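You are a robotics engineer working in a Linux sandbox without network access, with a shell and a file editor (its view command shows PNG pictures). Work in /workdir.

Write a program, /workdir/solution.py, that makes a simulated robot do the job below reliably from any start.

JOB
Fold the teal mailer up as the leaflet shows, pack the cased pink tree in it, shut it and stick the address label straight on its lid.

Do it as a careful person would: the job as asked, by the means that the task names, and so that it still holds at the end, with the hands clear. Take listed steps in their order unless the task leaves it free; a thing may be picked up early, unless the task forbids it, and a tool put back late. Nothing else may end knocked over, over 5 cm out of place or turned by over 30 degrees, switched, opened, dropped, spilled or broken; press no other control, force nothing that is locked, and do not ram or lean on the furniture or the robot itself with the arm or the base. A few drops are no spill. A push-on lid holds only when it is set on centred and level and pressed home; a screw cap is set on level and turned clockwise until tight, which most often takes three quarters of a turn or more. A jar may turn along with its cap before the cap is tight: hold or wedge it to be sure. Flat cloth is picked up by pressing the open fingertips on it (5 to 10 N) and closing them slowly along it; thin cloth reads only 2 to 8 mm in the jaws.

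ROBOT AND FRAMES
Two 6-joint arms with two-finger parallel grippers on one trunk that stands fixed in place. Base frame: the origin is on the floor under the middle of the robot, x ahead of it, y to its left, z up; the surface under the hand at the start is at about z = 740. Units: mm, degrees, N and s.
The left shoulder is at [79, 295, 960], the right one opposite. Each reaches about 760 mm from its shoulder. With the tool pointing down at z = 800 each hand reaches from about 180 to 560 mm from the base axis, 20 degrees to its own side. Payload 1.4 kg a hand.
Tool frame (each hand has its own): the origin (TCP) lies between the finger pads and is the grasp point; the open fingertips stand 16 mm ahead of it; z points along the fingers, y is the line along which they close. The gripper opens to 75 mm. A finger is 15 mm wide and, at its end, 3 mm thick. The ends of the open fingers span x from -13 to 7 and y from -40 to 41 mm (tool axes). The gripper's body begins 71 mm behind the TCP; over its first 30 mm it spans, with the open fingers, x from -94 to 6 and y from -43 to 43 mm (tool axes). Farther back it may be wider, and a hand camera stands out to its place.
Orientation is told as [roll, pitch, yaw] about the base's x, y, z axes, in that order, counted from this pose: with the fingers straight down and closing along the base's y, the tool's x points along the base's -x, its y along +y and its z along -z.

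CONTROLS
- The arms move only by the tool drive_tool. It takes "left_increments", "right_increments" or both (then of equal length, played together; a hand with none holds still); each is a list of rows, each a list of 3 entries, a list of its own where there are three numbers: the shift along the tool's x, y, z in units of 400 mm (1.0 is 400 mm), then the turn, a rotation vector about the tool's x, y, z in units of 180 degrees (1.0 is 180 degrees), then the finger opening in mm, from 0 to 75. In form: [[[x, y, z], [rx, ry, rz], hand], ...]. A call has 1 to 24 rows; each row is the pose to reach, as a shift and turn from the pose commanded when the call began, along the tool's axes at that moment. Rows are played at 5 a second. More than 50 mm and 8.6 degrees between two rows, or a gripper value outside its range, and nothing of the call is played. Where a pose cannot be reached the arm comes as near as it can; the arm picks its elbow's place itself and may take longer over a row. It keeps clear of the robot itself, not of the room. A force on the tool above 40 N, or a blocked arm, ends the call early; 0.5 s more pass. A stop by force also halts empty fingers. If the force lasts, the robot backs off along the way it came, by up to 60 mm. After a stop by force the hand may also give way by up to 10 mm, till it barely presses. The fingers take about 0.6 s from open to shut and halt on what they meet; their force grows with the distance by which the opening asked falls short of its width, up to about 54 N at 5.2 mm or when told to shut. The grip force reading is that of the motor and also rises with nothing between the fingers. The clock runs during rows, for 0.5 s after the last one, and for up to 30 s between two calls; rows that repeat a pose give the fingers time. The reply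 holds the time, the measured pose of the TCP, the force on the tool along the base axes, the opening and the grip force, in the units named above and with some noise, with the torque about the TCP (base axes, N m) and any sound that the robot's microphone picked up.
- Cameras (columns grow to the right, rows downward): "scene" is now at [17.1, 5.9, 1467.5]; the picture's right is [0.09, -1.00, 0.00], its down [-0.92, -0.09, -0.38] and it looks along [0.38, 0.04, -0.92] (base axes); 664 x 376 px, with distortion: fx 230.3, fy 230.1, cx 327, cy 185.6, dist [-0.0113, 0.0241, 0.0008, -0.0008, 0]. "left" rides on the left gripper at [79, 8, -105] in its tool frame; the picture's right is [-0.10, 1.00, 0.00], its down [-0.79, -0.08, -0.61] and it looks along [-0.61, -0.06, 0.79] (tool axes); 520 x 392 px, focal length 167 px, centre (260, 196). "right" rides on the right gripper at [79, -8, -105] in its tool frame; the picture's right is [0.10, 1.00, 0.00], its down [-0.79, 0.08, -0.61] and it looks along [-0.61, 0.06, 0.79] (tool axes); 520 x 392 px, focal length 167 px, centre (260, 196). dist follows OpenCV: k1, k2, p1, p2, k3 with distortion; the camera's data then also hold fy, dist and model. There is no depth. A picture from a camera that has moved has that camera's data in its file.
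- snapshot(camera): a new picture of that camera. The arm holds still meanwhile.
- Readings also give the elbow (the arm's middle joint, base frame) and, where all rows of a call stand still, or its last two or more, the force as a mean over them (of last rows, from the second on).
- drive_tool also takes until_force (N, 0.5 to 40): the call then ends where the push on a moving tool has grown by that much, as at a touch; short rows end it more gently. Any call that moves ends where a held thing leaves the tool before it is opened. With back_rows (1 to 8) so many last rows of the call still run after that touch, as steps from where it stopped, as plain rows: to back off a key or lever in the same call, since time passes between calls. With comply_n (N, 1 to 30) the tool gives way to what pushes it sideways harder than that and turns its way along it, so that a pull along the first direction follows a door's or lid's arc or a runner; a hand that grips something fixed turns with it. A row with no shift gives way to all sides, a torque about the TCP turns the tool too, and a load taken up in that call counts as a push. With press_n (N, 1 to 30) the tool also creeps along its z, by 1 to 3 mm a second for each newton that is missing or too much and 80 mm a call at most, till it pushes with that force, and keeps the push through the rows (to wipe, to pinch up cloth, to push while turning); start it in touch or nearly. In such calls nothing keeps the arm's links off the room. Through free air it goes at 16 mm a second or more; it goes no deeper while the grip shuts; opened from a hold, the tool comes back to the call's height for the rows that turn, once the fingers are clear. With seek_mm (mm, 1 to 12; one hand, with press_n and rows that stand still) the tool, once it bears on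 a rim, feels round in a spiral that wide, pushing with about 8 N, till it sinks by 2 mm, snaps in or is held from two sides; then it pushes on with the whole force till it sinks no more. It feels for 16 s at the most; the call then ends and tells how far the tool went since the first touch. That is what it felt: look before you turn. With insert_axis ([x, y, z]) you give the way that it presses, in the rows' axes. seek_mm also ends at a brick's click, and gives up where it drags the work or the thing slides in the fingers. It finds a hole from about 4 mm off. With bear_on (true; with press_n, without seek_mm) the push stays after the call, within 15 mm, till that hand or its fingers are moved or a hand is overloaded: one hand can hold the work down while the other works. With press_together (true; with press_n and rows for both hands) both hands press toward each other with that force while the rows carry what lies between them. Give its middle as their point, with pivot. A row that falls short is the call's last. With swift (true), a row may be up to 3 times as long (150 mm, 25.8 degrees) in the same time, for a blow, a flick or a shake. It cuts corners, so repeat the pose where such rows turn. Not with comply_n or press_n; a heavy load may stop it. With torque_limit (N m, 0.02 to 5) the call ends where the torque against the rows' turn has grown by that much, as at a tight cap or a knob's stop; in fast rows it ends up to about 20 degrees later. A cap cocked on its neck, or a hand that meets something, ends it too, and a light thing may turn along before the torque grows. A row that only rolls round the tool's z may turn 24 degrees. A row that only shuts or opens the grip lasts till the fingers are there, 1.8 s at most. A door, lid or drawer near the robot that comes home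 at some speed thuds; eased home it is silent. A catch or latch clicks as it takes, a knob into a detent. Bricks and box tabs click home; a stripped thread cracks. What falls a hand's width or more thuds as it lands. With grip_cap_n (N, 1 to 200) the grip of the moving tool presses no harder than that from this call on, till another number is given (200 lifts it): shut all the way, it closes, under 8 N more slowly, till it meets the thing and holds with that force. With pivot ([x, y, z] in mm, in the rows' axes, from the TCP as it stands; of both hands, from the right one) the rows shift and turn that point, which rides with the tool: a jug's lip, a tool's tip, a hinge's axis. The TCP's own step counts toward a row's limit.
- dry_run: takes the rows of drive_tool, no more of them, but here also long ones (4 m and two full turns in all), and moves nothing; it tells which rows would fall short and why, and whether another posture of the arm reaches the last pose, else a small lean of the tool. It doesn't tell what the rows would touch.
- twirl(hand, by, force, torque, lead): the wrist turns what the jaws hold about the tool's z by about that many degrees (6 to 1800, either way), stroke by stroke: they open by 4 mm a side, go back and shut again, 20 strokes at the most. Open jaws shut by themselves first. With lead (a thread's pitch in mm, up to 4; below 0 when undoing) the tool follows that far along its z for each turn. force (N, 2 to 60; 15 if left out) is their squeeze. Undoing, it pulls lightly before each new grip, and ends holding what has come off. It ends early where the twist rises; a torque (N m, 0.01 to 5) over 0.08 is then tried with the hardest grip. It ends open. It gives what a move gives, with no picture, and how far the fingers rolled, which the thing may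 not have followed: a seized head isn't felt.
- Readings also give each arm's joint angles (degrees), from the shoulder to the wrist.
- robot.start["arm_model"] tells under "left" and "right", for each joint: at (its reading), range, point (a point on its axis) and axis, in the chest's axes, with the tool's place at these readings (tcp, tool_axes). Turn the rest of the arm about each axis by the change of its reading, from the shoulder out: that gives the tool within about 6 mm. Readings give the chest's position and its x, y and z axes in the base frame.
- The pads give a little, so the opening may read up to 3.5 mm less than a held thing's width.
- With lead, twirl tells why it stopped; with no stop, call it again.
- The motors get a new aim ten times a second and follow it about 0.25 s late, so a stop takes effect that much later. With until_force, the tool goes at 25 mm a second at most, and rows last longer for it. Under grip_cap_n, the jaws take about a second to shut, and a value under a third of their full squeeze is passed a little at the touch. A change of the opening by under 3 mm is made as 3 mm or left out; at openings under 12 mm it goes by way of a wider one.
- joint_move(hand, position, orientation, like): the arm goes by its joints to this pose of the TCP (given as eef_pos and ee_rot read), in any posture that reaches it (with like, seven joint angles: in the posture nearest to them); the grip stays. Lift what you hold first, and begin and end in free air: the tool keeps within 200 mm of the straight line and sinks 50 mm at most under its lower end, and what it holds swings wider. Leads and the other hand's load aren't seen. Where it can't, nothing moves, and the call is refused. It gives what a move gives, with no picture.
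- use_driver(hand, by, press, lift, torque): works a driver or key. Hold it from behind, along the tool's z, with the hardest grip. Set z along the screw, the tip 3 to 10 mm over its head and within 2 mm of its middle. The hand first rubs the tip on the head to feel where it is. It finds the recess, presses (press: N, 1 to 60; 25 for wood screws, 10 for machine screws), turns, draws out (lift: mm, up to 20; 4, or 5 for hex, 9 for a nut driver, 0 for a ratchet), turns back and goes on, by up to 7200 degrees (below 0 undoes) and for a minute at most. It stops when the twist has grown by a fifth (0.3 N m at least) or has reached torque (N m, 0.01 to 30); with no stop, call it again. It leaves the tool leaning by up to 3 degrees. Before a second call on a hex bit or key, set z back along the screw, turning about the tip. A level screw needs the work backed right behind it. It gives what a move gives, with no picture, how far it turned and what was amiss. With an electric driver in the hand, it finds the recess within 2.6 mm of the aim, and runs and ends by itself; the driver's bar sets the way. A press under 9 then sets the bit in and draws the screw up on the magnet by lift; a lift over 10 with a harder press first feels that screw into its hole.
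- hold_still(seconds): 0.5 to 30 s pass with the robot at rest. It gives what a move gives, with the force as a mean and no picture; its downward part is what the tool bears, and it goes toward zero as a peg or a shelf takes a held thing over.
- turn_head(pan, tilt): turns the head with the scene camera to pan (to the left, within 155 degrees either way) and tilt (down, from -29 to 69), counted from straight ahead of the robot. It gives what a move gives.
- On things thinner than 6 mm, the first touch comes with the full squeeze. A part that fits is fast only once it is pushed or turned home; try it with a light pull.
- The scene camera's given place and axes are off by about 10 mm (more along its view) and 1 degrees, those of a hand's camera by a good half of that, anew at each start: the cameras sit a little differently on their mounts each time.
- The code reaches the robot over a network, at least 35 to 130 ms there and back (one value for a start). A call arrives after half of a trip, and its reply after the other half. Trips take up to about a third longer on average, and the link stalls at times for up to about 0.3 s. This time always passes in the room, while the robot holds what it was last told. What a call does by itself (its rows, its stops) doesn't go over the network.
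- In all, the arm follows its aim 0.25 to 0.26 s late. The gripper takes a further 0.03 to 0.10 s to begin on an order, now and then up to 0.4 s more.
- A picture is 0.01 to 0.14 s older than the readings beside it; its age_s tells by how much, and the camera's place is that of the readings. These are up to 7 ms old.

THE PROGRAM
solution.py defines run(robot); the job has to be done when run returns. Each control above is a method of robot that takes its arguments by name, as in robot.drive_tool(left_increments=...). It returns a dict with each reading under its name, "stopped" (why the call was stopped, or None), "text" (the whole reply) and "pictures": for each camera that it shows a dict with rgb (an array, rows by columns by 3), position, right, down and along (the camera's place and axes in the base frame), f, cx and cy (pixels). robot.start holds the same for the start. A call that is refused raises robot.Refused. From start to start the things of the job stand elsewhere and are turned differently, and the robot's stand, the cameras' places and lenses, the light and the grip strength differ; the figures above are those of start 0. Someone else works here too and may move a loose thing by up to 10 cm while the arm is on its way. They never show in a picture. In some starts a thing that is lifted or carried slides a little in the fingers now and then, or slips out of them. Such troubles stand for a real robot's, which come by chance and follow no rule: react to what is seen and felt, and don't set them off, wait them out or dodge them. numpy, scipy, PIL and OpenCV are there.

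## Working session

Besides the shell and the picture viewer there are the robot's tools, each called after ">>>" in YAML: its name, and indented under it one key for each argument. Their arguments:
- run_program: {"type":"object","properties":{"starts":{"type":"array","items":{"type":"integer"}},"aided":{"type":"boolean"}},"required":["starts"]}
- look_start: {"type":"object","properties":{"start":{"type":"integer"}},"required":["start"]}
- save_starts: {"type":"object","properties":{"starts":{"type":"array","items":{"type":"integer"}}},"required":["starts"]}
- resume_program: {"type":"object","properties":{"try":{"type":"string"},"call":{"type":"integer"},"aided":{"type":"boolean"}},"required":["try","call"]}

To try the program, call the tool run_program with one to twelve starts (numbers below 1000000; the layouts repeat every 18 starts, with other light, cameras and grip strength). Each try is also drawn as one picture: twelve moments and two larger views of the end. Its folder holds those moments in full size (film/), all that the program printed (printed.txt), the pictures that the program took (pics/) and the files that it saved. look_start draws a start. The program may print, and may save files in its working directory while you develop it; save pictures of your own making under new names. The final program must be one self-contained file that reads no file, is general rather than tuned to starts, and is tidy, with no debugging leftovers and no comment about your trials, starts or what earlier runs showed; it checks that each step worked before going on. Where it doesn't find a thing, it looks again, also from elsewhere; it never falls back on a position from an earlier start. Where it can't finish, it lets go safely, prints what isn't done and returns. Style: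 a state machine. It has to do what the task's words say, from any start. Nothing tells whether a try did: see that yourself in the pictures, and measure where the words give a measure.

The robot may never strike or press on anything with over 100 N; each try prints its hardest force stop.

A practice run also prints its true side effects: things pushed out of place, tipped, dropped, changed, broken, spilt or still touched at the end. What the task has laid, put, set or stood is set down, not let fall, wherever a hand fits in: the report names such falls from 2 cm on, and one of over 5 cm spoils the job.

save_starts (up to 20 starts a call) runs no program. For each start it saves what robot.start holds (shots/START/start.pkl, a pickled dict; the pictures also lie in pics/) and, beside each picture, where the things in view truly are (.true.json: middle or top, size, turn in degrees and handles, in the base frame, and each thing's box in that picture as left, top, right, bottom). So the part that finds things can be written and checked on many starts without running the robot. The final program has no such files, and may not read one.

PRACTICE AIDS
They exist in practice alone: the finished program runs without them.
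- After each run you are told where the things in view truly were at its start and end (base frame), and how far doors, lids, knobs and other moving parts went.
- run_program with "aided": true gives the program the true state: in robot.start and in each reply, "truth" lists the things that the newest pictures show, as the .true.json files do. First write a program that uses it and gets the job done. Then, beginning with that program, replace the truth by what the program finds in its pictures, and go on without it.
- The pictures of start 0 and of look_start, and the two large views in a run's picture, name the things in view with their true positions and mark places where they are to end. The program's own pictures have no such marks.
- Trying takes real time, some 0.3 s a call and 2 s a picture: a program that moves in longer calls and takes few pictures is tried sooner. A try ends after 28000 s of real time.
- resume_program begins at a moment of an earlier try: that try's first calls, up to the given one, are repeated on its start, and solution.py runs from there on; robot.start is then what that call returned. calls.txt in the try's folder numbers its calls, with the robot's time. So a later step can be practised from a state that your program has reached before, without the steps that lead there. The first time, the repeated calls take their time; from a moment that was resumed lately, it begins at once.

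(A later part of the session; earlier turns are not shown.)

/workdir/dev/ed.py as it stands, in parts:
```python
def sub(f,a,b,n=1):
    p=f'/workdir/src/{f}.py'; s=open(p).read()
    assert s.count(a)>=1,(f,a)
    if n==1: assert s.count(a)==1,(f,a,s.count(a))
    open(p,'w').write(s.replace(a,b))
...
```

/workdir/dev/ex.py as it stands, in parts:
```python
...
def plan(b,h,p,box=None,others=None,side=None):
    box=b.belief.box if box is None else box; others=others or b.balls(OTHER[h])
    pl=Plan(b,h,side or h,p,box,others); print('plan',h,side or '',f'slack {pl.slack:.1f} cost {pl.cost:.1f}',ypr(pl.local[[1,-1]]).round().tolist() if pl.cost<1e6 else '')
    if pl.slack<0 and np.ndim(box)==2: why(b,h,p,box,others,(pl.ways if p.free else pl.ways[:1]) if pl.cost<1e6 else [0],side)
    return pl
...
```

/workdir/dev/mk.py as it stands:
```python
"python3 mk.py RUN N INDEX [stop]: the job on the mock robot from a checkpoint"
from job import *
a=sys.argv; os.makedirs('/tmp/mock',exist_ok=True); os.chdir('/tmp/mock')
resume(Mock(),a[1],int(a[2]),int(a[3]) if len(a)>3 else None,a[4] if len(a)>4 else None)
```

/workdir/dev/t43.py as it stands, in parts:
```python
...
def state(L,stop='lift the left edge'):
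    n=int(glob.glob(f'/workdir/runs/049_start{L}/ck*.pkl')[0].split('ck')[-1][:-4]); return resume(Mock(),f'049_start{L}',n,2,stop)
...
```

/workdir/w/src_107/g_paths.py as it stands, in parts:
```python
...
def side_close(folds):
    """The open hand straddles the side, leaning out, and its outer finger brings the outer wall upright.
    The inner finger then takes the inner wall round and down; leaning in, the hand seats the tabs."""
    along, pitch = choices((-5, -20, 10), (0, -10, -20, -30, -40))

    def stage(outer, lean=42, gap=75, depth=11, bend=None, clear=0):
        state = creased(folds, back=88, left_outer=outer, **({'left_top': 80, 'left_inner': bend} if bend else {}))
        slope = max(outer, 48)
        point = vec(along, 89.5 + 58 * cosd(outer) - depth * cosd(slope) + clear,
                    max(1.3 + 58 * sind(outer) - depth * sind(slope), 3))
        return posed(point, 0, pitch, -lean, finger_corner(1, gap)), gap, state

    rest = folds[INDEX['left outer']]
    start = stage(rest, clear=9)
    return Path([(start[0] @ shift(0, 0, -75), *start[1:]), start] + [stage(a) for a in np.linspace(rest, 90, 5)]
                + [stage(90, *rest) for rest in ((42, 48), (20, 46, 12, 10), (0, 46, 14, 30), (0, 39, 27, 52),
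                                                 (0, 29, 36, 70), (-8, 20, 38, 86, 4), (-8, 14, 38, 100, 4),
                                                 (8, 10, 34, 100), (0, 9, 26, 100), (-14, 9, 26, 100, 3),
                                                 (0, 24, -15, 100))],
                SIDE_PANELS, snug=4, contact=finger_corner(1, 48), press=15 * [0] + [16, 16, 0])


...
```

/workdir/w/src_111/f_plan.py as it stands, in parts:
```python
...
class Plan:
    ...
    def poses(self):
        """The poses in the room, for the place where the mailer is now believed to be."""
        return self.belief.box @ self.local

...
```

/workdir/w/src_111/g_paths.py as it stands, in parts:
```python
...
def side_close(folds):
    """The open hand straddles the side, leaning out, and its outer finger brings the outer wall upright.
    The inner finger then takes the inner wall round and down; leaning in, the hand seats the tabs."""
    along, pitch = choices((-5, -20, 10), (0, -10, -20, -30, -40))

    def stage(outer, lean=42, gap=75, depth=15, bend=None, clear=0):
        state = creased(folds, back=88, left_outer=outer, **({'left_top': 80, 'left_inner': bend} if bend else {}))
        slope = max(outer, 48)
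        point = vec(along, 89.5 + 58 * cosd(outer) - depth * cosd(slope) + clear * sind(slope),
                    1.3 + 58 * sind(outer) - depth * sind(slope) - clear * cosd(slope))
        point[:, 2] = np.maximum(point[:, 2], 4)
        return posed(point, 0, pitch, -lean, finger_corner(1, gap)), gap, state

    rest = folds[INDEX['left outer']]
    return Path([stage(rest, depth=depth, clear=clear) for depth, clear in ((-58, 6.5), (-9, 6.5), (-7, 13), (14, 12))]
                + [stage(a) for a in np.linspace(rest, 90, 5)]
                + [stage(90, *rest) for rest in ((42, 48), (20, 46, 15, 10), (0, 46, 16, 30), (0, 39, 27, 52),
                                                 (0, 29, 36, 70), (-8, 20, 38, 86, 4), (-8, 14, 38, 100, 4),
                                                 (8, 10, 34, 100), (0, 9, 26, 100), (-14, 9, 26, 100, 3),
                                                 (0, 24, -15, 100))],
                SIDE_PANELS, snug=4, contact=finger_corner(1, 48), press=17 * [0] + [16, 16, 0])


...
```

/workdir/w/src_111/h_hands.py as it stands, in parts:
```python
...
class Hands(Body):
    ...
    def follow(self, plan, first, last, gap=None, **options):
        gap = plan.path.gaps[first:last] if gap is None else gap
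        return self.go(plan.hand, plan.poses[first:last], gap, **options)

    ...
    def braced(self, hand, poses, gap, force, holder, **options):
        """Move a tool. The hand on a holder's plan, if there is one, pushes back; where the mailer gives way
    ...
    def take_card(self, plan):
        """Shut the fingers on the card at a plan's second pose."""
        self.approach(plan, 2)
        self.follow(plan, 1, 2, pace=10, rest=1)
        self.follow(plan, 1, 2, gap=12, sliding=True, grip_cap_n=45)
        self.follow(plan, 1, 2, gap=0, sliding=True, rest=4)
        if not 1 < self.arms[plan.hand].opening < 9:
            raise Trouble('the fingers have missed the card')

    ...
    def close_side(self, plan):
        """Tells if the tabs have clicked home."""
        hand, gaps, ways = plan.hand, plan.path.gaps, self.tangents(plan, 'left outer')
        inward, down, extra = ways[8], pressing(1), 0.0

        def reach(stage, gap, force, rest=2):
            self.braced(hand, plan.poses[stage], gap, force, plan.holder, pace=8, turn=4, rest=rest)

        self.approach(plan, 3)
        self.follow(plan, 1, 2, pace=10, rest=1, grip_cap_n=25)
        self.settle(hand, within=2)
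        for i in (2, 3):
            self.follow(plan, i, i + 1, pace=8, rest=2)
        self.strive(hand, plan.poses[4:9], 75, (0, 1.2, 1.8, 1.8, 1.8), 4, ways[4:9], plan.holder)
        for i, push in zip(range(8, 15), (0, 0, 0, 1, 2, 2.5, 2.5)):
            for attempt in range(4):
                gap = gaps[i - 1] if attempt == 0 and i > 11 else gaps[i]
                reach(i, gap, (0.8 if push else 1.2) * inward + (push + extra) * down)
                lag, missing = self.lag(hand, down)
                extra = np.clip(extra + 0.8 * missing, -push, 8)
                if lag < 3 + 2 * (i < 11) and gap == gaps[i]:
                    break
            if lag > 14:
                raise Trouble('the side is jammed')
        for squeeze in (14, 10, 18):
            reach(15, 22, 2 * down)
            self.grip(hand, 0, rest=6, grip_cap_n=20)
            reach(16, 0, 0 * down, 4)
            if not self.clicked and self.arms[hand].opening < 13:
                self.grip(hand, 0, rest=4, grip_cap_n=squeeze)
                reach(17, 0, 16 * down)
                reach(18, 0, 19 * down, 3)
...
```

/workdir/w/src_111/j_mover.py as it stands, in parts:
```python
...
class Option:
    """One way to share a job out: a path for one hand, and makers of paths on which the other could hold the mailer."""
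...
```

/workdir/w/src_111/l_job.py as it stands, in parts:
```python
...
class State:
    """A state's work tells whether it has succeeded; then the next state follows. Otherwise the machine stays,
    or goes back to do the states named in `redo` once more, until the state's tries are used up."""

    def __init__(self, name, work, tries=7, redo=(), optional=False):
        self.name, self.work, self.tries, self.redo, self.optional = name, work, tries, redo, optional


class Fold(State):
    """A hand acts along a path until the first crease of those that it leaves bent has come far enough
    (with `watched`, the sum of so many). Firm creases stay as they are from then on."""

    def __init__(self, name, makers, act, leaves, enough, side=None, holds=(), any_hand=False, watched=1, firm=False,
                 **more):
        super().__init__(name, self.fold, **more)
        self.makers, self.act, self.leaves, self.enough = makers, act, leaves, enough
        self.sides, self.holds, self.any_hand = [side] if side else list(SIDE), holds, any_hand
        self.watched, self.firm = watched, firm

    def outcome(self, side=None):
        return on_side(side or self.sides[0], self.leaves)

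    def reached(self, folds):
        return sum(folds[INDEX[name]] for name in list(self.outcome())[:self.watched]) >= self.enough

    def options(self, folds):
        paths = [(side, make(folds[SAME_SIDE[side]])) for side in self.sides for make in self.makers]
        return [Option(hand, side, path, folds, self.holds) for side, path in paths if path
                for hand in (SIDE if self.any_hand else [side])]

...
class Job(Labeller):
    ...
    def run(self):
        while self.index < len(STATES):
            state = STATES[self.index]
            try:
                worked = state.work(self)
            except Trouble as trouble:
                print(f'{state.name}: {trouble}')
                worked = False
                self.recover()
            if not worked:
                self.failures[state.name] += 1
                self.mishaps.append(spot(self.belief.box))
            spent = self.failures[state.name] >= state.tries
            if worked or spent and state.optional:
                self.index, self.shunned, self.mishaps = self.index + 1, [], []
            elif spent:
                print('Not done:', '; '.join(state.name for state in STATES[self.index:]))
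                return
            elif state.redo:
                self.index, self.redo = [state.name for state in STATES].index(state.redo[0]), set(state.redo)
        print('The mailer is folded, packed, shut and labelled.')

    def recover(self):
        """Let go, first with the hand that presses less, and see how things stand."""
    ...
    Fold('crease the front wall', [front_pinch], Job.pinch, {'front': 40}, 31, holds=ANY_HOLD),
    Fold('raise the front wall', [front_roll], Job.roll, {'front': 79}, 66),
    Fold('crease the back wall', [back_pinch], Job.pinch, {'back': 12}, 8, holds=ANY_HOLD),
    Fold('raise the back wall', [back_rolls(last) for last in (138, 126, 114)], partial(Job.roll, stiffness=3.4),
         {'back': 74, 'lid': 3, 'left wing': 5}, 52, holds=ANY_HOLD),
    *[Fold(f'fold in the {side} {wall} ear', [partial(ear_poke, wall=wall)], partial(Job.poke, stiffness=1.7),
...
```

```bash
cd /workdir/dev; export OMP_NUM_THREADS=1 OPENBLAS_NUM_THREADS=1; python3 - <<'E'
from ed import *
sub('g_paths','gap=75, depth=15, bend=None','gap=75, depth=11, bend=None')
sub('g_paths','(-7, 13), (14, 12))]','(-7, 13), (11, 12))]')
sub('g_paths','(20, 46, 15, 10), (0, 46, 16, 30)','(20, 46, 12, 10), (0, 46, 14, 30)')
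sub('h_hands','''        def reach(stage, gap, force, rest=2):
            self.braced(hand, plan.poses[stage], gap, force, plan.holder, pace=8, turn=4, rest=rest)
''','''        def reach(stage, gap, force, rest=2, **options):
            self.braced(hand, plan.poses[stage], gap, force, plan.holder, pace=8, turn=4, rest=rest, **options)
''')
sub('h_hands','self.follow(plan, 1, 2, pace=10, rest=1, grip_cap_n=25)','self.follow(plan, 1, 2, pace=10, rest=1)')
sub('h_hands','''                reach(i, gap, (0.8 if push else 1.2) * inward + (push + extra) * down)
                lag, missing = self.lag(hand, down)
                extra = np.clip(extra + 0.8 * missing, -push, 8)
                if lag < 3 + 2 * (i < 11) and gap == gaps[i]:
                    break
            if lag > 14:
''','''                reach(i, gap, (0.8 if push else 1.2) * inward + (push + extra) * down, grip_cap_n=25 if push else 12)
                lag, missing = self.lag(hand, down)
                extra = np.clip(extra + 0.8 * missing, -push - 3 * (i == 8), 8)
                if lag < 3 + 2 * (i < 11) and (lag > -5 or i > 8) and gap == gaps[i]:
                    break
            if lag > 14 or i < 12 and self.arms[hand].opening > gap + 11:
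''')
sub('l_job','''    (with `watched`, the sum of so many). Firm creases stay as they are from then on."""

    def __init__(self, name, makers, act, leaves, enough, side=None, holds=(), any_hand=False, watched=1, firm=False,
                 **more):''','''    (with `watched`, the sum of so many). Firm creases stay as they are from then on."""

    def __init__(self, name, makers, act, leaves, enough, side=None, holds=(), watched=1, firm=False, **more):''')
sub('l_job','''        self.sides, self.holds, self.any_hand = [side] if side else list(SIDE), holds, any_hand
        self.watched, self.firm = watched, firm
''','''        self.sides, self.holds, self.watched, self.firm = [side] if side else list(SIDE), holds, watched, firm
''')
sub('l_job','''        return [Option(hand, side, path, folds, self.holds) for side, path in paths if path
                for hand in (SIDE if self.any_hand else [side])]''','''        return [Option(side, side, path, folds, self.holds) for side, path in paths if path]''')
sub('l_job','''    or goes back to do the states named in `redo` once more, until the state's tries are used up."""

    def __init__(self, name, work, tries=7, redo=(), optional=False):
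        self.name, self.work, self.tries, self.redo, self.optional = name, work, tries, redo, optional
''','''    or goes back to do the states named in `redo` once more, until the state's tries are used up. From a sequel
    it goes back to the fold before, if that has come undone."""

    def __init__(self, name, work, tries=9, redo=(), sequel=False, optional=False):
        self.name, self.work, self.tries = name, work, tries
        self.redo, self.sequel, self.optional = redo, sequel, optional
''')
sub('l_job','''set(state.redo)
''','''set(state.redo)
            elif state.sequel and not STATES[self.index - 1].reached(self.belief.folds):
                self.index -= 1
''')
sub('l_job',"Job.roll, {'front': 79}, 66),","Job.roll, {'front': 79}, 66, sequel=True),")
sub('l_job',"'left wing': 5}, 52, holds=ANY_HOLD),","'left wing': 5}, 52, holds=ANY_HOLD, sequel=True),")
E
grep -n any_hand ../src/*.py; cat ../src/d_belief.py
```

```text
from c_sight import *

# ---------------------------------------------------------------------------
# What is believed about the arms, the cameras and the mailer: one Kalman filter
# ---------------------------------------------------------------------------


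class Belief:
    JOINTS = {'left': slice(0, 6), 'right': slice(6, 12)}
    SEAT = {'left': slice(12, 18), 'right': slice(18, 24)}
    STAND, SCENE, BOX, FOLDS = slice(24, 30), slice(30, 36), slice(36, 42), slice(42, 42 + len(PANELS))

    def __init__(self):
        sigma = np.r_[2 * [1.5, 1.5, 1.5, 2, 2, 2], 2 * [1.5, 1.5, 1.5, 0.3, 0.3, 0.3], 5, 5, 5, 0.5, 0.7, 0.5,
                      10, 10, 14, 1, 1, 1, 20, 20, 0.1, 0.03, 0.03, 4, np.full(len(PANELS), 0.2)]
        self.x, self.P = np.zeros(len(sigma)), np.diag(sigma ** 2)
        self.x[self.STAND][4] = -0.6
        self.anchor = on_table(0, 0, 0)
        self.locked = np.array([panel.name.endswith(('bottom', 'top')) for panel in PANELS])   # too narrow to be seen

    def seat(self, hand, x):
        return nudge(x[..., self.STAND], (60, 0, 960)) @ nudge(x[..., self.SEAT[hand]], shoulder(hand))

    def links_at(self, hand, q, load, x=None):
        """The angles that the links truly have at the readings q."""
        x = self.x if x is None else x
        return q + x[..., self.JOINTS[hand]] - FLEX * (weight_torque(hand, q) + load)

    def tool(self, hand, q, load=0, x=None):
        x = self.x if x is None else x
        return self.seat(hand, x) @ forward(hand, self.links_at(hand, q, load, x))

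    def joints(self, hand, M):
        """The readings at which the unloaded tool truly has the pose M."""
        q = inverse(hand, inv(self.seat(hand, self.x)) @ M) - self.x[self.JOINTS[hand]]
        return q + FLEX * weight_torque(hand, q)

    def balls(self, hand, q, gap, load=0):
        centres, radii = arm_balls(hand, self.links_at(hand, q, load), gap)
        return carry(self.seat(hand, self.x), centres), radii

    def scene(self, given, x=None):
        return given @ nudge((self.x if x is None else x)[..., self.SCENE])

    def box_at(self, x):
        return nudge(x[..., self.BOX], self.anchor[:3, 3]) @ self.anchor

    @property
    def box(self):
        return self.box_at(self.x)

    @property
    def folds(self):
        return self.x[self.FOLDS]

    def fold(self, name):
        return self.folds[INDEX[name]]

    def reset(self, index, value, sigma):
        self.x[index], self.P[index, :], self.P[:, index] = value, 0, 0
        self.P[index, index] = np.square(sigma)

    def expect_fold(self, name, angle, sigma):
        self.reset(self.FOLDS.start + INDEX[name], angle, 0.3 if name.endswith('top') else sigma)

    def lock_fold(self, name, angle, sigma=0.5):
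        self.expect_fold(name, angle, sigma)
        self.locked[INDEX[name]] = True

    def doubt(self, scale=1.0):
        """Creases that have been bent creep unless they are locked, and the mailer is easily nudged."""
        bent = np.minimum(abs(self.folds), 50)
        bent[INDEX['lid']] = bent[INDEX['back']] / 2
        index = np.r_[self.BOX, self.FOLDS]
        self.P[index, index] += np.square(scale * np.r_[0.15, 0.15, 0, 0, 0, 0.1, (0.1 + bent / 35) * ~self.locked])

    def expect_box(self, pose=None, slide=0.0, turn=0.0, tilt=0.05):
        """The mailer may have moved on the table, to about this pose."""
        self.anchor = on_table(*spot(self.box if pose is None else pose))
        index = self.BOX.start + np.arange(6)
        self.x[index] = 0
        self.P[index, index] += np.square([slide, slide, 0, 0, 0, turn])
        self.reset(index[2:5], 0, [0.1 + tilt, tilt, tilt])

    def fit(self, sights, balls):
        """Fit the mailer to pictures. A sight is a picture, its camera's pose as a function of the states,
        the doubt that is left in that pose, and which of the balls that hide things ride with the camera."""
        states = self.x + 1e-3 * np.vstack([0 * self.x, np.eye(len(self.x))])
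        shots, H, noises = [], [np.eye(len(self.x))[self.FOLDS]], [np.full(len(PANELS), 0.2)]
        for view, camera_at, noise, riding in sights:
            cameras = inv(self.box_at(states)) @ camera_at(states)
            shots.append(Shot(view, cameras[0], apply(inv(self.box), balls[0]), balls[1], riding))
            moves, about = cameras[1:] @ inv(cameras[0]), shots[-1].about
            H.append(1e3 * np.c_[apply(moves, about) - about, rotvec(moves)].T)
            noises.append(noise)
        H = np.vstack(H)
        prior = H @ self.P @ H.T + np.diag(np.concatenate(noises) ** 2)
        fit, gain = Fit(shots, self.folds, prior), self.P @ H.T @ inv(prior)
        fit.x, fit.P = self.x + gain @ fit.change, self.P - gain @ (prior - fit.spread) @ gain.T
        return fit
```

```bash
cd /workdir/dev; export OMP_NUM_THREADS=1 OPENBLAS_NUM_THREADS=1; (timeout 300 python3 mk.py 111_start39 565 14 'crease the top of the right side' 2>&1 | cut -c1-160) ; cat ../solution.py
```

```text
  use ll 1 [[0, -30, -42], [0, -30, 0]] hold left back ear 26 5 at [421.   1. -20.] 0s
565-627 [14] close the left side: True | front ?/89 back ?/86 Lfear ?/90 Lbear ?/90 Louter ?/90 Ltop ?/80 Linner ?/100 Rfear ?/79 Rbear ?/79 Rinner ?/25 | est 4
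halt 627
import sys; sys.path.insert(0,'/workdir/dev')
from job import run
```

>>> run_program:
  starts: [97,70,54,20,22,23,26,28]
  aided: true

```text
start 97: the program ran to its end; ended at 2625 s after 1500 calls; force stops 0; side effects: none; picture: runs/112_start97/film.png
truly, at the start (base frame, mm): teal mailer middle [450.0, 137.0, 741.0], turned 168.0 degrees; cased pink tree middle [419.0, 338.0, 760.0], turned 178.0 degrees; teal mailer inside top [450.0, 133.0, 743.0], turned 168.0 degrees; address label middle [310.0, -298.0, 815.0], turned -86.0 degrees; stepped side middle [383.0, 551.0, 850.0], turned -90.0 degrees; orange carnelian tree middle [271.0, 485.0, 772.0], turned -90.0 degrees; stepped side middle [383.0, 599.0, 850.0], turned -90.0 degrees; purple amethyst tree middle [351.0, 485.0, 772.0], turned -90.0 degrees; slotted block middle [384.0, 575.0, 750.0], turned -90.0 degrees; yellow citrine tree middle [306.0, 425.0, 772.0], turned -90.0 degrees; teal mailer right lid wing middle [318.0, -15.0, 741.0], turned to 0.0 degrees (shut 90.0, open 0.0); green aventurine tree middle [436.0, 485.0, 772.0], turned -90.0 degrees; blue sodalite tree middle [386.0, 425.0, 772.0], turned -90.0 degrees; teal mailer right back ear middle [324.0, 75.0, 741.0], turned to 0.0 degrees (shut 90.0, open 0.0); teal mailer lid middle [414.0, -34.0, 741.0], turned to -0.0 degrees (shut 90.0, open 0.0); walnut stand base middle [383.0, 750.0, 749.0], turned -90.0 degrees
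truly, at the end (base frame, mm): address label middle [418.0, -103.0, 800.0], turned -63.0 degrees; yellow citrine tree middle [306.0, 425.0, 772.0], turned -90.0 degrees; blue sodalite tree middle [386.0, 425.0, 772.0], turned -90.0 degrees; purple amethyst tree middle [351.0, 485.0, 772.0], turned -90.0 degrees; orange carnelian tree middle [271.0, 485.0, 772.0], turned -90.0 degrees; stepped side middle [383.0, 551.0, 850.0], turned -90.0 degrees; green aventurine tree middle [436.0, 485.0, 772.0], turned -90.0 degrees; label feeder middle [350.0, -295.0, 777.0], turned -86.0 degrees; red garnet tree middle [471.0, 425.0, 772.0], turned -90.0 degrees; stepped side middle [383.0, 599.0, 850.0], turned -90.0 degrees; slotted block middle [384.0, 575.0, 750.0], turned -90.0 degrees; teal mailer right wall top middle [438.0, -169.0, 800.0], turned to 80.4 degrees (shut 90.0, open 0.0); teal mailer right outer wall middle [439.0, -172.0, 771.0], turned to 89.6 degrees (shut 90.0, open 0.0); teal mailer right inner wall middle [436.0, -166.0, 772.0], turned to 98.8 degrees (shut 90.0, open 0.0); teal mailer front wall middle [345.0, -122.0, 770.0], turned to 90.2 degrees (shut 90.0, open 0.0); teal mailer lid middle [399.0, -93.0, 797.0], turned to 92.9 degrees (shut 90.0, open 0.0)
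truly, parts that move: teal mailer right lid wing turns from 90 (shut) to 0 (open) degrees: 0 at the start, 0 to 160.7 on the way, 95.7 at the end; teal mailer right back ear turns from 90 (shut) to 0 (open) degrees: 0 at the start, -0.8 to 130.2 on the way, 89.5 at the end; teal mailer lid turns from 90 (shut) to 0 (open) degrees: -0 at the start, -1.3 to 92.9 on the way, 92.9 at the end; teal mailer right front ear turns from 90 (shut) to 0 (open) degrees: -0 at the start, -2.7 to 137.1 on the way, 89.5 at the end; teal mailer front wall turns from 90 (shut) to 0 (open) degrees: 0 at the start, 0 to 136.6 on the way, 90.2 at the end; teal mailer tuck flap turns from 90 (shut) to 0 (open) degrees: -0 at the start, -0 to 118.6 on the way, 86.5 at the end; teal mailer back wall turns from 90 (shut) to 0 (open) degrees: -0 at the start, -0 to 91.3 on the way, 89.4 at the end; teal mailer right outer wall turns from 90 (shut) to 0 (open) degrees: -0 at the start, -1 to 90.5 on the way, 89.6 at the end
r up: TROUBLE |  | box 271 -106 21 est 276 -98 22 5s 469M
line the mailer up: no hand can move the mailer
   fit 1283 scene left right 0.57 702
  spot [380. -80.  30.] 2s
1283-1283 [24] shut the lid: TROUBLE |  | box 271 -106 21 est 275 -98 22 3s 469M
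shut the lid: no hand can move the mailer
   fit 1286 scene left right 0.58 709
  use ll 3 [[-165, -10, 50], [-165, -10, 50]] hold tuck 30 1 at [275. -97.  22.] 1s
   fit 1318 scene left right 0.58 717
1286-1318 [21] bend the left wing: True |  | box 273 -106 21 est 277 -98 23 76s 469M
  use rr 4 [[-105, 40, 10], [-105, 40, 10]] hold tuck 30 7 at [277. -98.  23.] 1s
   fit 1321 left 0.38 81
   fit 1335 right 0.56 156
   fit 1353 scene left right 0.58 715
1318-1353 [22] bend the right wing: True |  | box 271 -107 21 est 275 -98 23 75s 469M
  spot [400. -80.  30.] 4s
   fit 1357 left 0.52 71
   fit 1358 scene 0.59 60
  advance 1374 5 False [335. -81.  29.] 35s
   fit 1380 left 0.48 126
  advance 1397 3 True [400. -80.  30.] 32s
   fit 1401 scene left right 0.59 678
1353-1401 [23] line the mailer up: True |  | box 397 -95 28 est 402 -82 30 85s 469M
  use ll 14 [[-90, -40, -23], [-90, -40, 1]] at [402. -82.  30.] 0s
1401-1430 [24] shut the lid: True | back ?/91 lid 93/91 tuck ?/89 | box 397 -95 28 est 403 -83 30 59s 469M
   fit 1448 left 0.31 21
1430-1459 [25] lay the label on the lid: False | tuck 86/89 | est 403 -82 30 94s 469M
1459-1463 [25] lay the label on the lid: TROUBLE |  | est 403 -82 30 3s 469M
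lay the label on the lid: no hand can bring the label
1467-1476 [25] lay the label on the lid: False |  | est 402 -82 30 11s 469M
1476-1477 [25] lay the label on the lid: TROUBLE |  | est 402 -82 30 1s 469M
lay the label on the lid: the left hand cannot reach its place
1480-1481 [25] lay the label on the lid: TROUBLE |  | est 402 -83 30 2s 469M
lay the label on the lid: the left hand cannot reach its place
1484-1485 [25] lay the label on the lid: TROUBLE |  | est 402 -83 30 2s 469M
lay the label on the lid: the left hand cannot reach its place
1488-1489 [25] lay the label on the lid: TROUBLE |  | est 402 -83 30 2s 469M
lay the label on the lid: the left hand cannot reach its place
1492-1493 [25] lay the label on the lid: TROUBLE |  | est 402 -83 30 2s 469M
lay the label on the lid: the left hand cannot reach its place
1496-1497 [25] lay the label on the lid: TROUBLE |  | est 402 -83 30 2s 469M
lay the label on the lid: the left hand cannot reach its place
Not done: lay the label on the lid; press the label down

start 70: the program ran to its end; ended at 2014 s after 1112 calls; force stops 0; side effects: none; picture: runs/112_start70/film.png
truly, at the start (base frame, mm): teal mailer middle [423.0, -4.0, 741.0], turned 34.0 degrees; cased pink tree middle [251.0, 308.0, 760.0], turned -95.0 degrees; teal mailer inside top [421.0, 0.0, 743.0], turned 34.0 degrees; address label middle [489.0, -280.0, 815.0], turned -86.0 degrees; teal mailer left wall top middle [299.0, -88.0, 741.0], turned to 0.0 degrees (shut 90.0, open 0.0); teal mailer left inner wall middle [273.0, -106.0, 741.0], turned to 0.0 degrees (shut 90.0, open 0.0); teal mailer left outer wall middle [326.0, -70.0, 741.0], turned to -0.0 degrees (shut 90.0, open 0.0); teal mailer lid middle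 [325.0, 140.0, 741.0], turned to -0.0 degrees (shut 90.0, open 0.0); teal mailer left front ear middle [380.0, -138.0, 741.0], turned to -0.0 degrees (shut 90.0, open 0.0); teal mailer tuck flap middle [278.0, 209.0, 741.0], turned to -0.0 degrees (shut 90.0, open 0.0); teal mailer left lid wing middle [243.0, 86.0, 741.0], turned to 0.0 degrees (shut 90.0, open 0.0); teal mailer back wall middle [373.0, 69.0, 741.0], turned to -0.0 degrees (shut 90.0, open 0.0); teal mailer left back ear middle [282.0, 5.0, 741.0], turned to 0.0 degrees (shut 90.0, open 0.0); teal mailer right lid wing middle [405.0, 197.0, 741.0], turned to 0.0 degrees (shut 90.0, open 0.0); teal mailer right back ear middle [466.0, 130.0, 741.0], turned to 0.0 degrees (shut 90.0, open 0.0); teal mailer front wall middle [472.0, -76.0, 741.0], turned to 0.0 degrees (shut 90.0, open 0.0)
truly, at the end (base frame, mm): address label middle [385.0, -67.0, 799.0], turned -61.0 degrees; blue sodalite tree middle [336.0, 425.0, 772.0], turned -90.0 degrees; yellow citrine tree middle [256.0, 425.0, 772.0], turned -90.0 degrees; stepped side middle [333.0, 551.0, 850.0], turned -90.0 degrees; purple amethyst tree middle [301.0, 485.0, 772.0], turned -90.0 degrees; green aventurine tree middle [386.0, 485.0, 772.0], turned -90.0 degrees; red garnet tree middle [421.0, 425.0, 772.0], turned -90.0 degrees; orange carnelian tree middle [221.0, 485.0, 772.0], turned -90.0 degrees; stepped side middle [333.0, 599.0, 850.0], turned -90.0 degrees; slotted block middle [333.0, 575.0, 750.0], turned -90.0 degrees; label feeder middle [529.0, -277.0, 777.0], turned -86.0 degrees; teal mailer right wall top middle [415.0, -126.0, 800.0], turned to 80.3 degrees (shut 90.0, open 0.0); teal mailer right outer wall middle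 [416.0, -129.0, 771.0], turned to 89.6 degrees (shut 90.0, open 0.0); teal mailer right inner wall middle [413.0, -123.0, 772.0], turned to 98.9 degrees (shut 90.0, open 0.0); new roller middle [381.0, -750.0, 766.0], turned -90.0 degrees; roller cradle middle [381.0, -745.0, 752.0], turned -90.0 degrees
truly, parts that move: teal mailer left wall top turns from 90 (shut) to 0 (open) degrees: 0 at the start, 0 to 103.6 on the way, 79.7 at the end; teal mailer left inner wall turns from 90 (shut) to 0 (open) degrees: 0 at the start, 0 to 112.5 on the way, 99.5 at the end; teal mailer left outer wall turns from 90 (shut) to 0 (open) degrees: -0 at the start, -0.1 to 90.4 on the way, 89.6 at the end; teal mailer lid turns from 90 (shut) to 0 (open) degrees: -0 at the start, -1.9 to 96.2 on the way, 96 at the end; teal mailer left front ear turns from 90 (shut) to 0 (open) degrees: -0 at the start, -2.9 to 132.9 on the way, 89.5 at the end; teal mailer tuck flap turns from 90 (shut) to 0 (open) degrees: -0 at the start, -0 to 118.8 on the way, 82.9 at the end; teal mailer left lid wing turns from 90 (shut) to 0 (open) degrees: 0 at the start, -0.5 to 163 on the way, 93.6 at the end; teal mailer back wall turns from 90 (shut) to 0 (open) degrees: -0 at the start, -0 to 91.3 on the way, 86.2 at the end
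.] 0s
  STOP 711 stopped in row 3 (left hand): the held thing left the tool; the commanded pose is now the measured one
  STOP 714 stopped in row 3 (left hand): the held thing left the tool; the commanded pose is now the measured one
  !! 728 heard: click, click
675-740 [14] close the left side: True | front ?/89 back ?/87 lid ?/6 Lfear ?/90 Lbear ?/90 Louter ?/90 Ltop 80/80 Linner ?/100 Rinner ?/27 Rwing ?/3 | box 441 41 -7 est 448 50 -6 173s 477M
  spot [360. 200.  20.] 6s
  advance 755 7 True [360. 200.  20.] 31s
  use rr 2 [[0, -28, 58], [0, -28, -2]] hold front 26 1 at [358. 206.  20.] 42s
740-795 [16] crease the top of the right side: True | lid 0/-2 Lbear 90/89 Router ?/25 Rtop ?/26 Rinner ?/50 | box 357 197 20 est 360 206 20 182s 477M
  use rr 8 [[0, -40, 42], [0, -40, 0]] hold front 26 1 at [360. 206.  20.] 0s
  !! 836 heard: click, click
795-848 [17] close the right side: True | Louter 90/89 Rfear ?/89 Rbear ?/89 Router ?/89 Rtop ?/80 Rinner ?/100 Rwing ?/-1 | box 357 194 19 est 359 203 20 159s 477M
  spot [280. -80.  20.] 15s
  advance 867 10 True [280. -80.  20.] 42s
  use ll 3 [[-90, -30, 0], [-90, -30, 0]] at [274. -81.  20.] 64s
  case to [274. -81. 110.] [266.0, -84.0, 763.0]
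848-894 [19] pack the tree: True | Router 90/89 Rtop 80/80 | box 267 -89 19 est 275 -81 20 103s 477M
  use ll 3 [[-90, -50, -40], [-90, -50, -30]] hold lid 34 1 at [275. -81.  20.] 2s
894-932 [20] bend the tuck flap: True | tuck ?/70 | box 262 -91 21 est 270 -84 21 91s 477M
  use ll 3 [[15, 30, -50], [15, -20, -50]] hold tuck 30 2 at [270. -84.  21.] 1s
   fit 959 left 0.55 141
   fit 967 scene left right 0.60 674
932-967 [21] bend the left wing: True | Lwing ?/87 Rfear 90/89 | box 265 -91 21 est 275 -86 22 87s 477M
  use rr 0 [[-90, 50, 30], [-105, 50, 20]] hold tuck 30 5 at [275. -86.  22.] 2s
967-1004 [22] bend the right wing: True | Rwing 88/87 | box 264 -91 21 est 272 -83 22 92s 477M
  spot [380. -40.  30.] 5s
  advance 1020 5 True [380. -40.  30.] 35s
1004-1024 [23] line the mailer up: True |  | box 372 -51 29 est 381 -41 30 45s 477M
  use ll 6 [[-90, -40, -26], [-90, -40, 2]] at [381. -41.  30.] 0s
   fit 1049 left 0.07 10
1024-1053 [24] shut the lid: True | back ?/90 lid ?/91 tuck ?/89 Rinner 99/100 | box 375 -52 29 est 383 -42 30 57s 477M
1053-1086 [25] lay the label on the lid: True |  | box 374 -52 29 est 384 -42 30 74s 477M
1086-1112 [26] press the label down: True |  | box 374 -52 29 est 383 -41 30 29s 477M
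The mailer is folded, packed, shut and labelled.

start 54: the program ran to its end; ended at 1724 s after 963 calls; force stops 0; side effects: none; picture: runs/112_start54/film.png
truly, at the start (base frame, mm): teal mailer middle [306.0, 104.0, 741.0], turned -61.0 degrees; cased pink tree middle [344.0, 336.0, 760.0], turned 153.0 degrees; teal mailer inside top [310.0, 106.0, 743.0], turned -61.0 degrees; address label middle [546.0, -200.0, 815.0], turned -76.0 degrees; teal mailer left back ear middle [329.0, 243.0, 741.0], turned to 0.0 degrees (shut 90.0, open 0.0); teal mailer left outer wall middle [250.0, 207.0, 741.0], turned to -0.0 degrees (shut 90.0, open 0.0); teal mailer left wall top middle [234.0, 236.0, 741.0], turned to 0.0 degrees (shut 90.0, open 0.0); teal mailer left inner wall middle [219.0, 264.0, 741.0], turned to 0.0 degrees (shut 90.0, open 0.0); teal mailer left lid wing middle [413.0, 275.0, 741.0], turned to 0.0 degrees (shut 90.0, open 0.0); teal mailer back wall middle [383.0, 146.0, 741.0], turned to -0.0 degrees (shut 90.0, open 0.0); teal mailer left front ear middle [177.0, 160.0, 741.0], turned to -0.0 degrees (shut 90.0, open 0.0); teal mailer lid middle [459.0, 188.0, 741.0], turned to -0.0 degrees (shut 90.0, open 0.0); yellow citrine tree middle [306.0, 475.0, 772.0], turned -90.0 degrees; teal mailer front wall middle [229.0, 62.0, 741.0], turned to 0.0 degrees (shut 90.0, open 0.0); blue sodalite tree middle [386.0, 475.0, 772.0], turned -90.0 degrees; teal mailer tuck flap middle [532.0, 227.0, 741.0], turned to -0.0 degrees (shut 90.0, open 0.0)
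truly, at the end (base frame, mm): address label middle [385.0, -63.0, 799.0], turned -61.0 degrees; yellow citrine tree middle [306.0, 475.0, 772.0], turned -90.0 degrees; blue sodalite tree middle [386.0, 475.0, 772.0], turned -90.0 degrees; purple amethyst tree middle [351.0, 535.0, 772.0], turned -90.0 degrees; orange carnelian tree middle [271.0, 535.0, 772.0], turned -90.0 degrees; red garnet tree middle [471.0, 475.0, 772.0], turned -90.0 degrees; stepped side middle [383.0, 601.0, 850.0], turned -90.0 degrees; green aventurine tree middle [436.0, 535.0, 772.0], turned -90.0 degrees; stepped side middle [383.0, 649.0, 850.0], turned -90.0 degrees; slotted block middle [384.0, 625.0, 750.0], turned -90.0 degrees; new roller middle [431.0, -700.0, 766.0], turned -90.0 degrees; teal mailer right wall top middle [415.0, -125.0, 800.0], turned to 80.9 degrees (shut 90.0, open 0.0); roller cradle middle [431.0, -695.0, 752.0], turned -90.0 degrees; teal mailer right outer wall middle [416.0, -127.0, 771.0], turned to 89.6 degrees (shut 90.0, open 0.0); teal mailer right inner wall middle [413.0, -121.0, 772.0], turned to 98.3 degrees (shut 90.0, open 0.0); teal mailer front wall middle [322.0, -78.0, 770.0], turned to 89.3 degrees (shut 90.0, open 0.0)
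truly, parts that move: teal mailer left back ear turns from 90 (shut) to 0 (open) degrees: 0 at the start, 0 to 133.1 on the way, 89.5 at the end; teal mailer left outer wall turns from 90 (shut) to 0 (open) degrees: -0 at the start, -0.5 to 90.4 on the way, 89.6 at the end; teal mailer left wall top turns from 90 (shut) to 0 (open) degrees: 0 at the start, -0.1 to 95 on the way, 79.2 at the end; teal mailer left inner wall turns from 90 (shut) to 0 (open) degrees: 0 at the start, 0 to 115.8 on the way, 100 at the end; teal mailer left lid wing turns from 90 (shut) to 0 (open) degrees: 0 at the start, -2.2 to 152.3 on the way, 89 at the end; teal mailer back wall turns from 90 (shut) to 0 (open) degrees: -0 at the start, -0 to 91.2 on the way, 86.3 at the end; teal mailer left front ear turns from 90 (shut) to 0 (open) degrees: -0 at the start, -1.8 to 140.4 on the way, 89.5 at the end; teal mailer lid turns from 90 (shut) to 0 (open) degrees: -0 at the start, -2 to 96.1 on the way, 96 at the end
left hand): the held thing left the tool; the commanded pose is now the measured one
  !! 583 heard: click, click
534-595 [14] close the left side: True | front ?/88 back ?/87 lid ?/7 Lfear ?/90 Lbear ?/89 Louter ?/90 Ltop ?/80 Linner ?/100 Lwing ?/6 Rinner 26/30 Rwing 0/3 | box 418 -66 -32 est 424 -58 -31 172s 458M
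  spot [420.  80.  10.] 6s
   fit 597 right 0.56 145
  advance 608 7 True [420.  80.  10.] 30s
  use rr 2 [[0, -28, 58], [0, -28, -2]] hold front 26 4 at [422.  83.  10.] 43s
595-653 [16] crease the top of the right side: True | lid ?/1 Louter 90/88 Ltop 79/80 Lwing 1/3 Router ?/23 Rtop ?/67 Rinner ?/9 | box 419 73 9 est 422 82 9 189s 458M
  use rr 8 [[0, -40, 42], [0, -40, 0]] hold front 26 4 at [422.  82.   9.] 0s
  !! 689 heard: click, click
653-702 [17] close the right side: True | Rfear ?/89 Rbear ?/89 Router ?/89 Rtop ?/80 Rinner ?/100 | box 415 68 8 est 418 77 9 157s 458M
  spot [340. -80.  20.] 13s
  advance 716 7 True [340. -80.  20.] 29s
  use ll 4 [[-90, -20, 0], [-90, -20, 0]] at [341. -78.  20.] 49s
  case to [341. -78. 110.] [332.0, -83.0, 763.0]
702-742 [19] pack the tree: True | Router 90/89 Rtop 81/80 | box 334 -85 19 est 340 -78 20 87s 458M
  use rr 0 [[30, -20, 0], [30, -20, 0]] hold lid 34 5 at [340. -78.  20.] 2s
   fit 745 left 0.54 137
742-780 [20] bend the tuck flap: True | tuck ?/70 | box 332 -86 19 est 339 -80 20 99s 458M
  use ll 3 [[30, 40, -50], [30, -10, -60]] hold tuck 30 6 at [339. -80.  20.] 2s
780-818 [21] bend the left wing: True | Lwing ?/87 Rinner 98/100 | box 331 -87 19 est 340 -81 20 86s 458M
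  use rr 0 [[-90, 50, 30], [-105, 50, 30]] hold tuck 30 7 at [340. -81.  20.] 2s
   fit 821 left 0.50 127
818-857 [22] bend the right wing: True | Rfear 90/90 Rwing 87/87 | box 331 -87 19 est 338 -79 20 89s 458M
  spot [380. -40.  30.] 8s
   fit 860 left 0.56 154
  advance 869 3 True [380. -40.  30.] 28s
857-873 [23] line the mailer up: True |  | box 374 -49 29 est 380 -40 30 43s 458M
  use ll 2 [[-90, -40, -26], [-90, -40, 2]] at [380. -40.  30.] 0s
  STOP 885 stopped in row 2 (left hand): the held thing left the tool; the commanded pose is now the measured one
873-903 [24] shut the lid: True | front 89/89 back ?/90 lid ?/91 tuck ?/89 | box 375 -49 28 est 381 -41 30 58s 458M
903-936 [25] lay the label on the lid: True |  | box 375 -49 28 est 382 -41 30 71s 458M
   fit 939 right 0.46 79
936-963 [26] press the label down: True |  | box 375 -49 28 est 381 -41 30 31s 458M
The mailer is folded, packed, shut and labelled.

start 20: the program ran to its end; ended at 2475 s after 1421 calls; force stops 0; side effects: none; picture: runs/112_start20/film.png
truly, at the start (base frame, mm): teal mailer middle [439.0, 99.0, 741.0], turned -147.0 degrees; cased pink tree middle [390.0, 389.0, 760.0], turned 6.0 degrees; teal mailer inside top [441.0, 96.0, 743.0], turned -147.0 degrees; address label middle [575.0, -251.0, 815.0], turned -101.0 degrees; orange carnelian tree middle [371.0, 535.0, 772.0], turned -90.0 degrees; yellow citrine tree middle [406.0, 475.0, 772.0], turned -90.0 degrees; purple amethyst tree middle [451.0, 535.0, 772.0], turned -90.0 degrees; stepped side middle [483.0, 601.0, 850.0], turned -90.0 degrees; blue sodalite tree middle [486.0, 475.0, 772.0], turned -90.0 degrees; stepped side middle [483.0, 649.0, 850.0], turned -90.0 degrees; slotted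 block middle [484.0, 625.0, 750.0], turned -90.0 degrees; green aventurine tree middle [536.0, 535.0, 772.0], turned -90.0 degrees; red garnet tree middle [571.0, 475.0, 772.0], turned -90.0 degrees; walnut stand base middle [483.0, 800.0, 749.0], turned -90.0 degrees; label feeder middle [614.0, -259.0, 777.0], turned -101.0 degrees; new roller middle [531.0, -700.0, 766.0], turned -90.0 degrees
truly, at the end (base frame, mm): teal mailer middle [418.0, 184.0, 741.0], turned -84.0 degrees; cased pink tree middle [634.0, 379.0, 760.0], turned -16.0 degrees; teal mailer inside top [422.0, 184.0, 743.0], turned -84.0 degrees; address label middle [575.0, -251.0, 815.0], turned -101.0 degrees; teal mailer left lid wing middle [474.0, 289.0, 858.0], turned to 1.0 degrees (shut 90.0, open 0.0); yellow citrine tree middle [406.0, 475.0, 772.0], turned -90.0 degrees; teal mailer left wall top middle [410.0, 269.0, 800.0], turned to 78.7 degrees (shut 90.0, open 0.0); orange carnelian tree middle [371.0, 535.0, 772.0], turned -90.0 degrees; teal mailer tuck flap middle [489.0, 191.0, 939.0], turned to -0.0 degrees (shut 90.0, open 0.0); blue sodalite tree middle [486.0, 475.0, 772.0], turned -90.0 degrees; teal mailer left outer wall middle [409.0, 272.0, 771.0], turned to 89.6 degrees (shut 90.0, open 0.0); purple amethyst tree middle [451.0, 535.0, 772.0], turned -90.0 degrees; teal mailer left inner wall middle [410.0, 265.0, 772.0], turned to 100.5 degrees (shut 90.0, open 0.0); teal mailer lid middle [484.0, 191.0, 857.0], turned to 0.2 degrees (shut 90.0, open 0.0); stepped side middle [483.0, 601.0, 850.0], turned -90.0 degrees; green aventurine tree middle [536.0, 535.0, 772.0], turned -90.0 degrees
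truly, parts that move: teal mailer left front ear turns from 90 (shut) to 0 (open) degrees: -0 at the start, -2.7 to 133.5 on the way, 89.5 at the end; teal mailer front wall turns from 90 (shut) to 0 (open) degrees: 0 at the start, 0 to 136.5 on the way, 89.2 at the end; teal mailer left outer wall turns from 90 (shut) to 0 (open) degrees: -0 at the start, -0.5 to 90.5 on the way, 89.6 at the end; teal mailer left wall top turns from 90 (shut) to 0 (open) degrees: 0 at the start, -0.1 to 98.8 on the way, 78.7 at the end; teal mailer right front ear turns from 90 (shut) to 0 (open) degrees: -0 at the start, -2.6 to 136.3 on the way, 23.3 at the end; teal mailer left inner wall turns from 90 (shut) to 0 (open) degrees: 0 at the start, -0.1 to 118.9 on the way, 100.5 at the end; teal mailer right outer wall turns from 90 (shut) to 0 (open) degrees: -0 at the start, -0.9 to 2.7 on the way, 0.1 at the end; teal mailer left back ear turns from 90 (shut) to 0 (open) degrees: 0 at the start, -0.6 to 135.7 on the way, 89.5 at the end
-22 est 442 -1 -20 168s 466M
  spot [400.  20.  10.] 15s
  advance 661 4 True [400.  20.  10.] 34s
  use ll 5 [[0, -20, -42], [0, -20, 0]] hold left back ear 26 -1 at [401.  22.  10.] 54s
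  !! 718 heard: click, click
646-730 [14] close the left side: True | front ?/88 back ?/87 lid ?/3 Lfear ?/90 Lbear ?/89 Louter 90/89 Ltop 79/80 Linner ?/100 Rfear ?/75 Rbear ?/81 | box 407 21 5 est 400 34 8 220s 466M
  use rr 2 [[0, -30, 42], [0, -30, 0]] hold front 26 4 at [400.  34.   8.] 0s
730-798 [17] close the right side: False | front ?/91 Rfear ?/81 Rinner 42/43 | box 393 17 4 est 389 30 6 214s 466M
  spot [420. 120.  10.] 10s
  advance 810 4 True [420. 120.  10.] 26s
  use rr 1 [[0, -40, 42], [0, -40, 0]] hold front 26 3 at [420. 118.   9.] 41s
798-882 [17] close the right side: False | Linner 101/100 Rfear ?/28 | box 425 102 6 est 417 117 8 259s 466M
  use rr 1 [[0, -40, 42], [0, -40, 0]] hold front 26 3 at [417. 117.   8.] 0s
882-951 [17] close the right side: False | lid ?/0 Rinner ?/30 | box 423 106 5 est 414 120 8 216s 466M
  spot [440. -60. -10.] 8s
  advance 967 7 True [440. -60. -10.] 36s
  use rr 0 [[0, -40, 42], [0, -40, 0]] hold front 26 3 at [438. -57. -10.] 49s
951-1040 [17] close the right side: False | Rinner 31/31 | box 436 -71 -13 est 435 -56 -11 243s 466M
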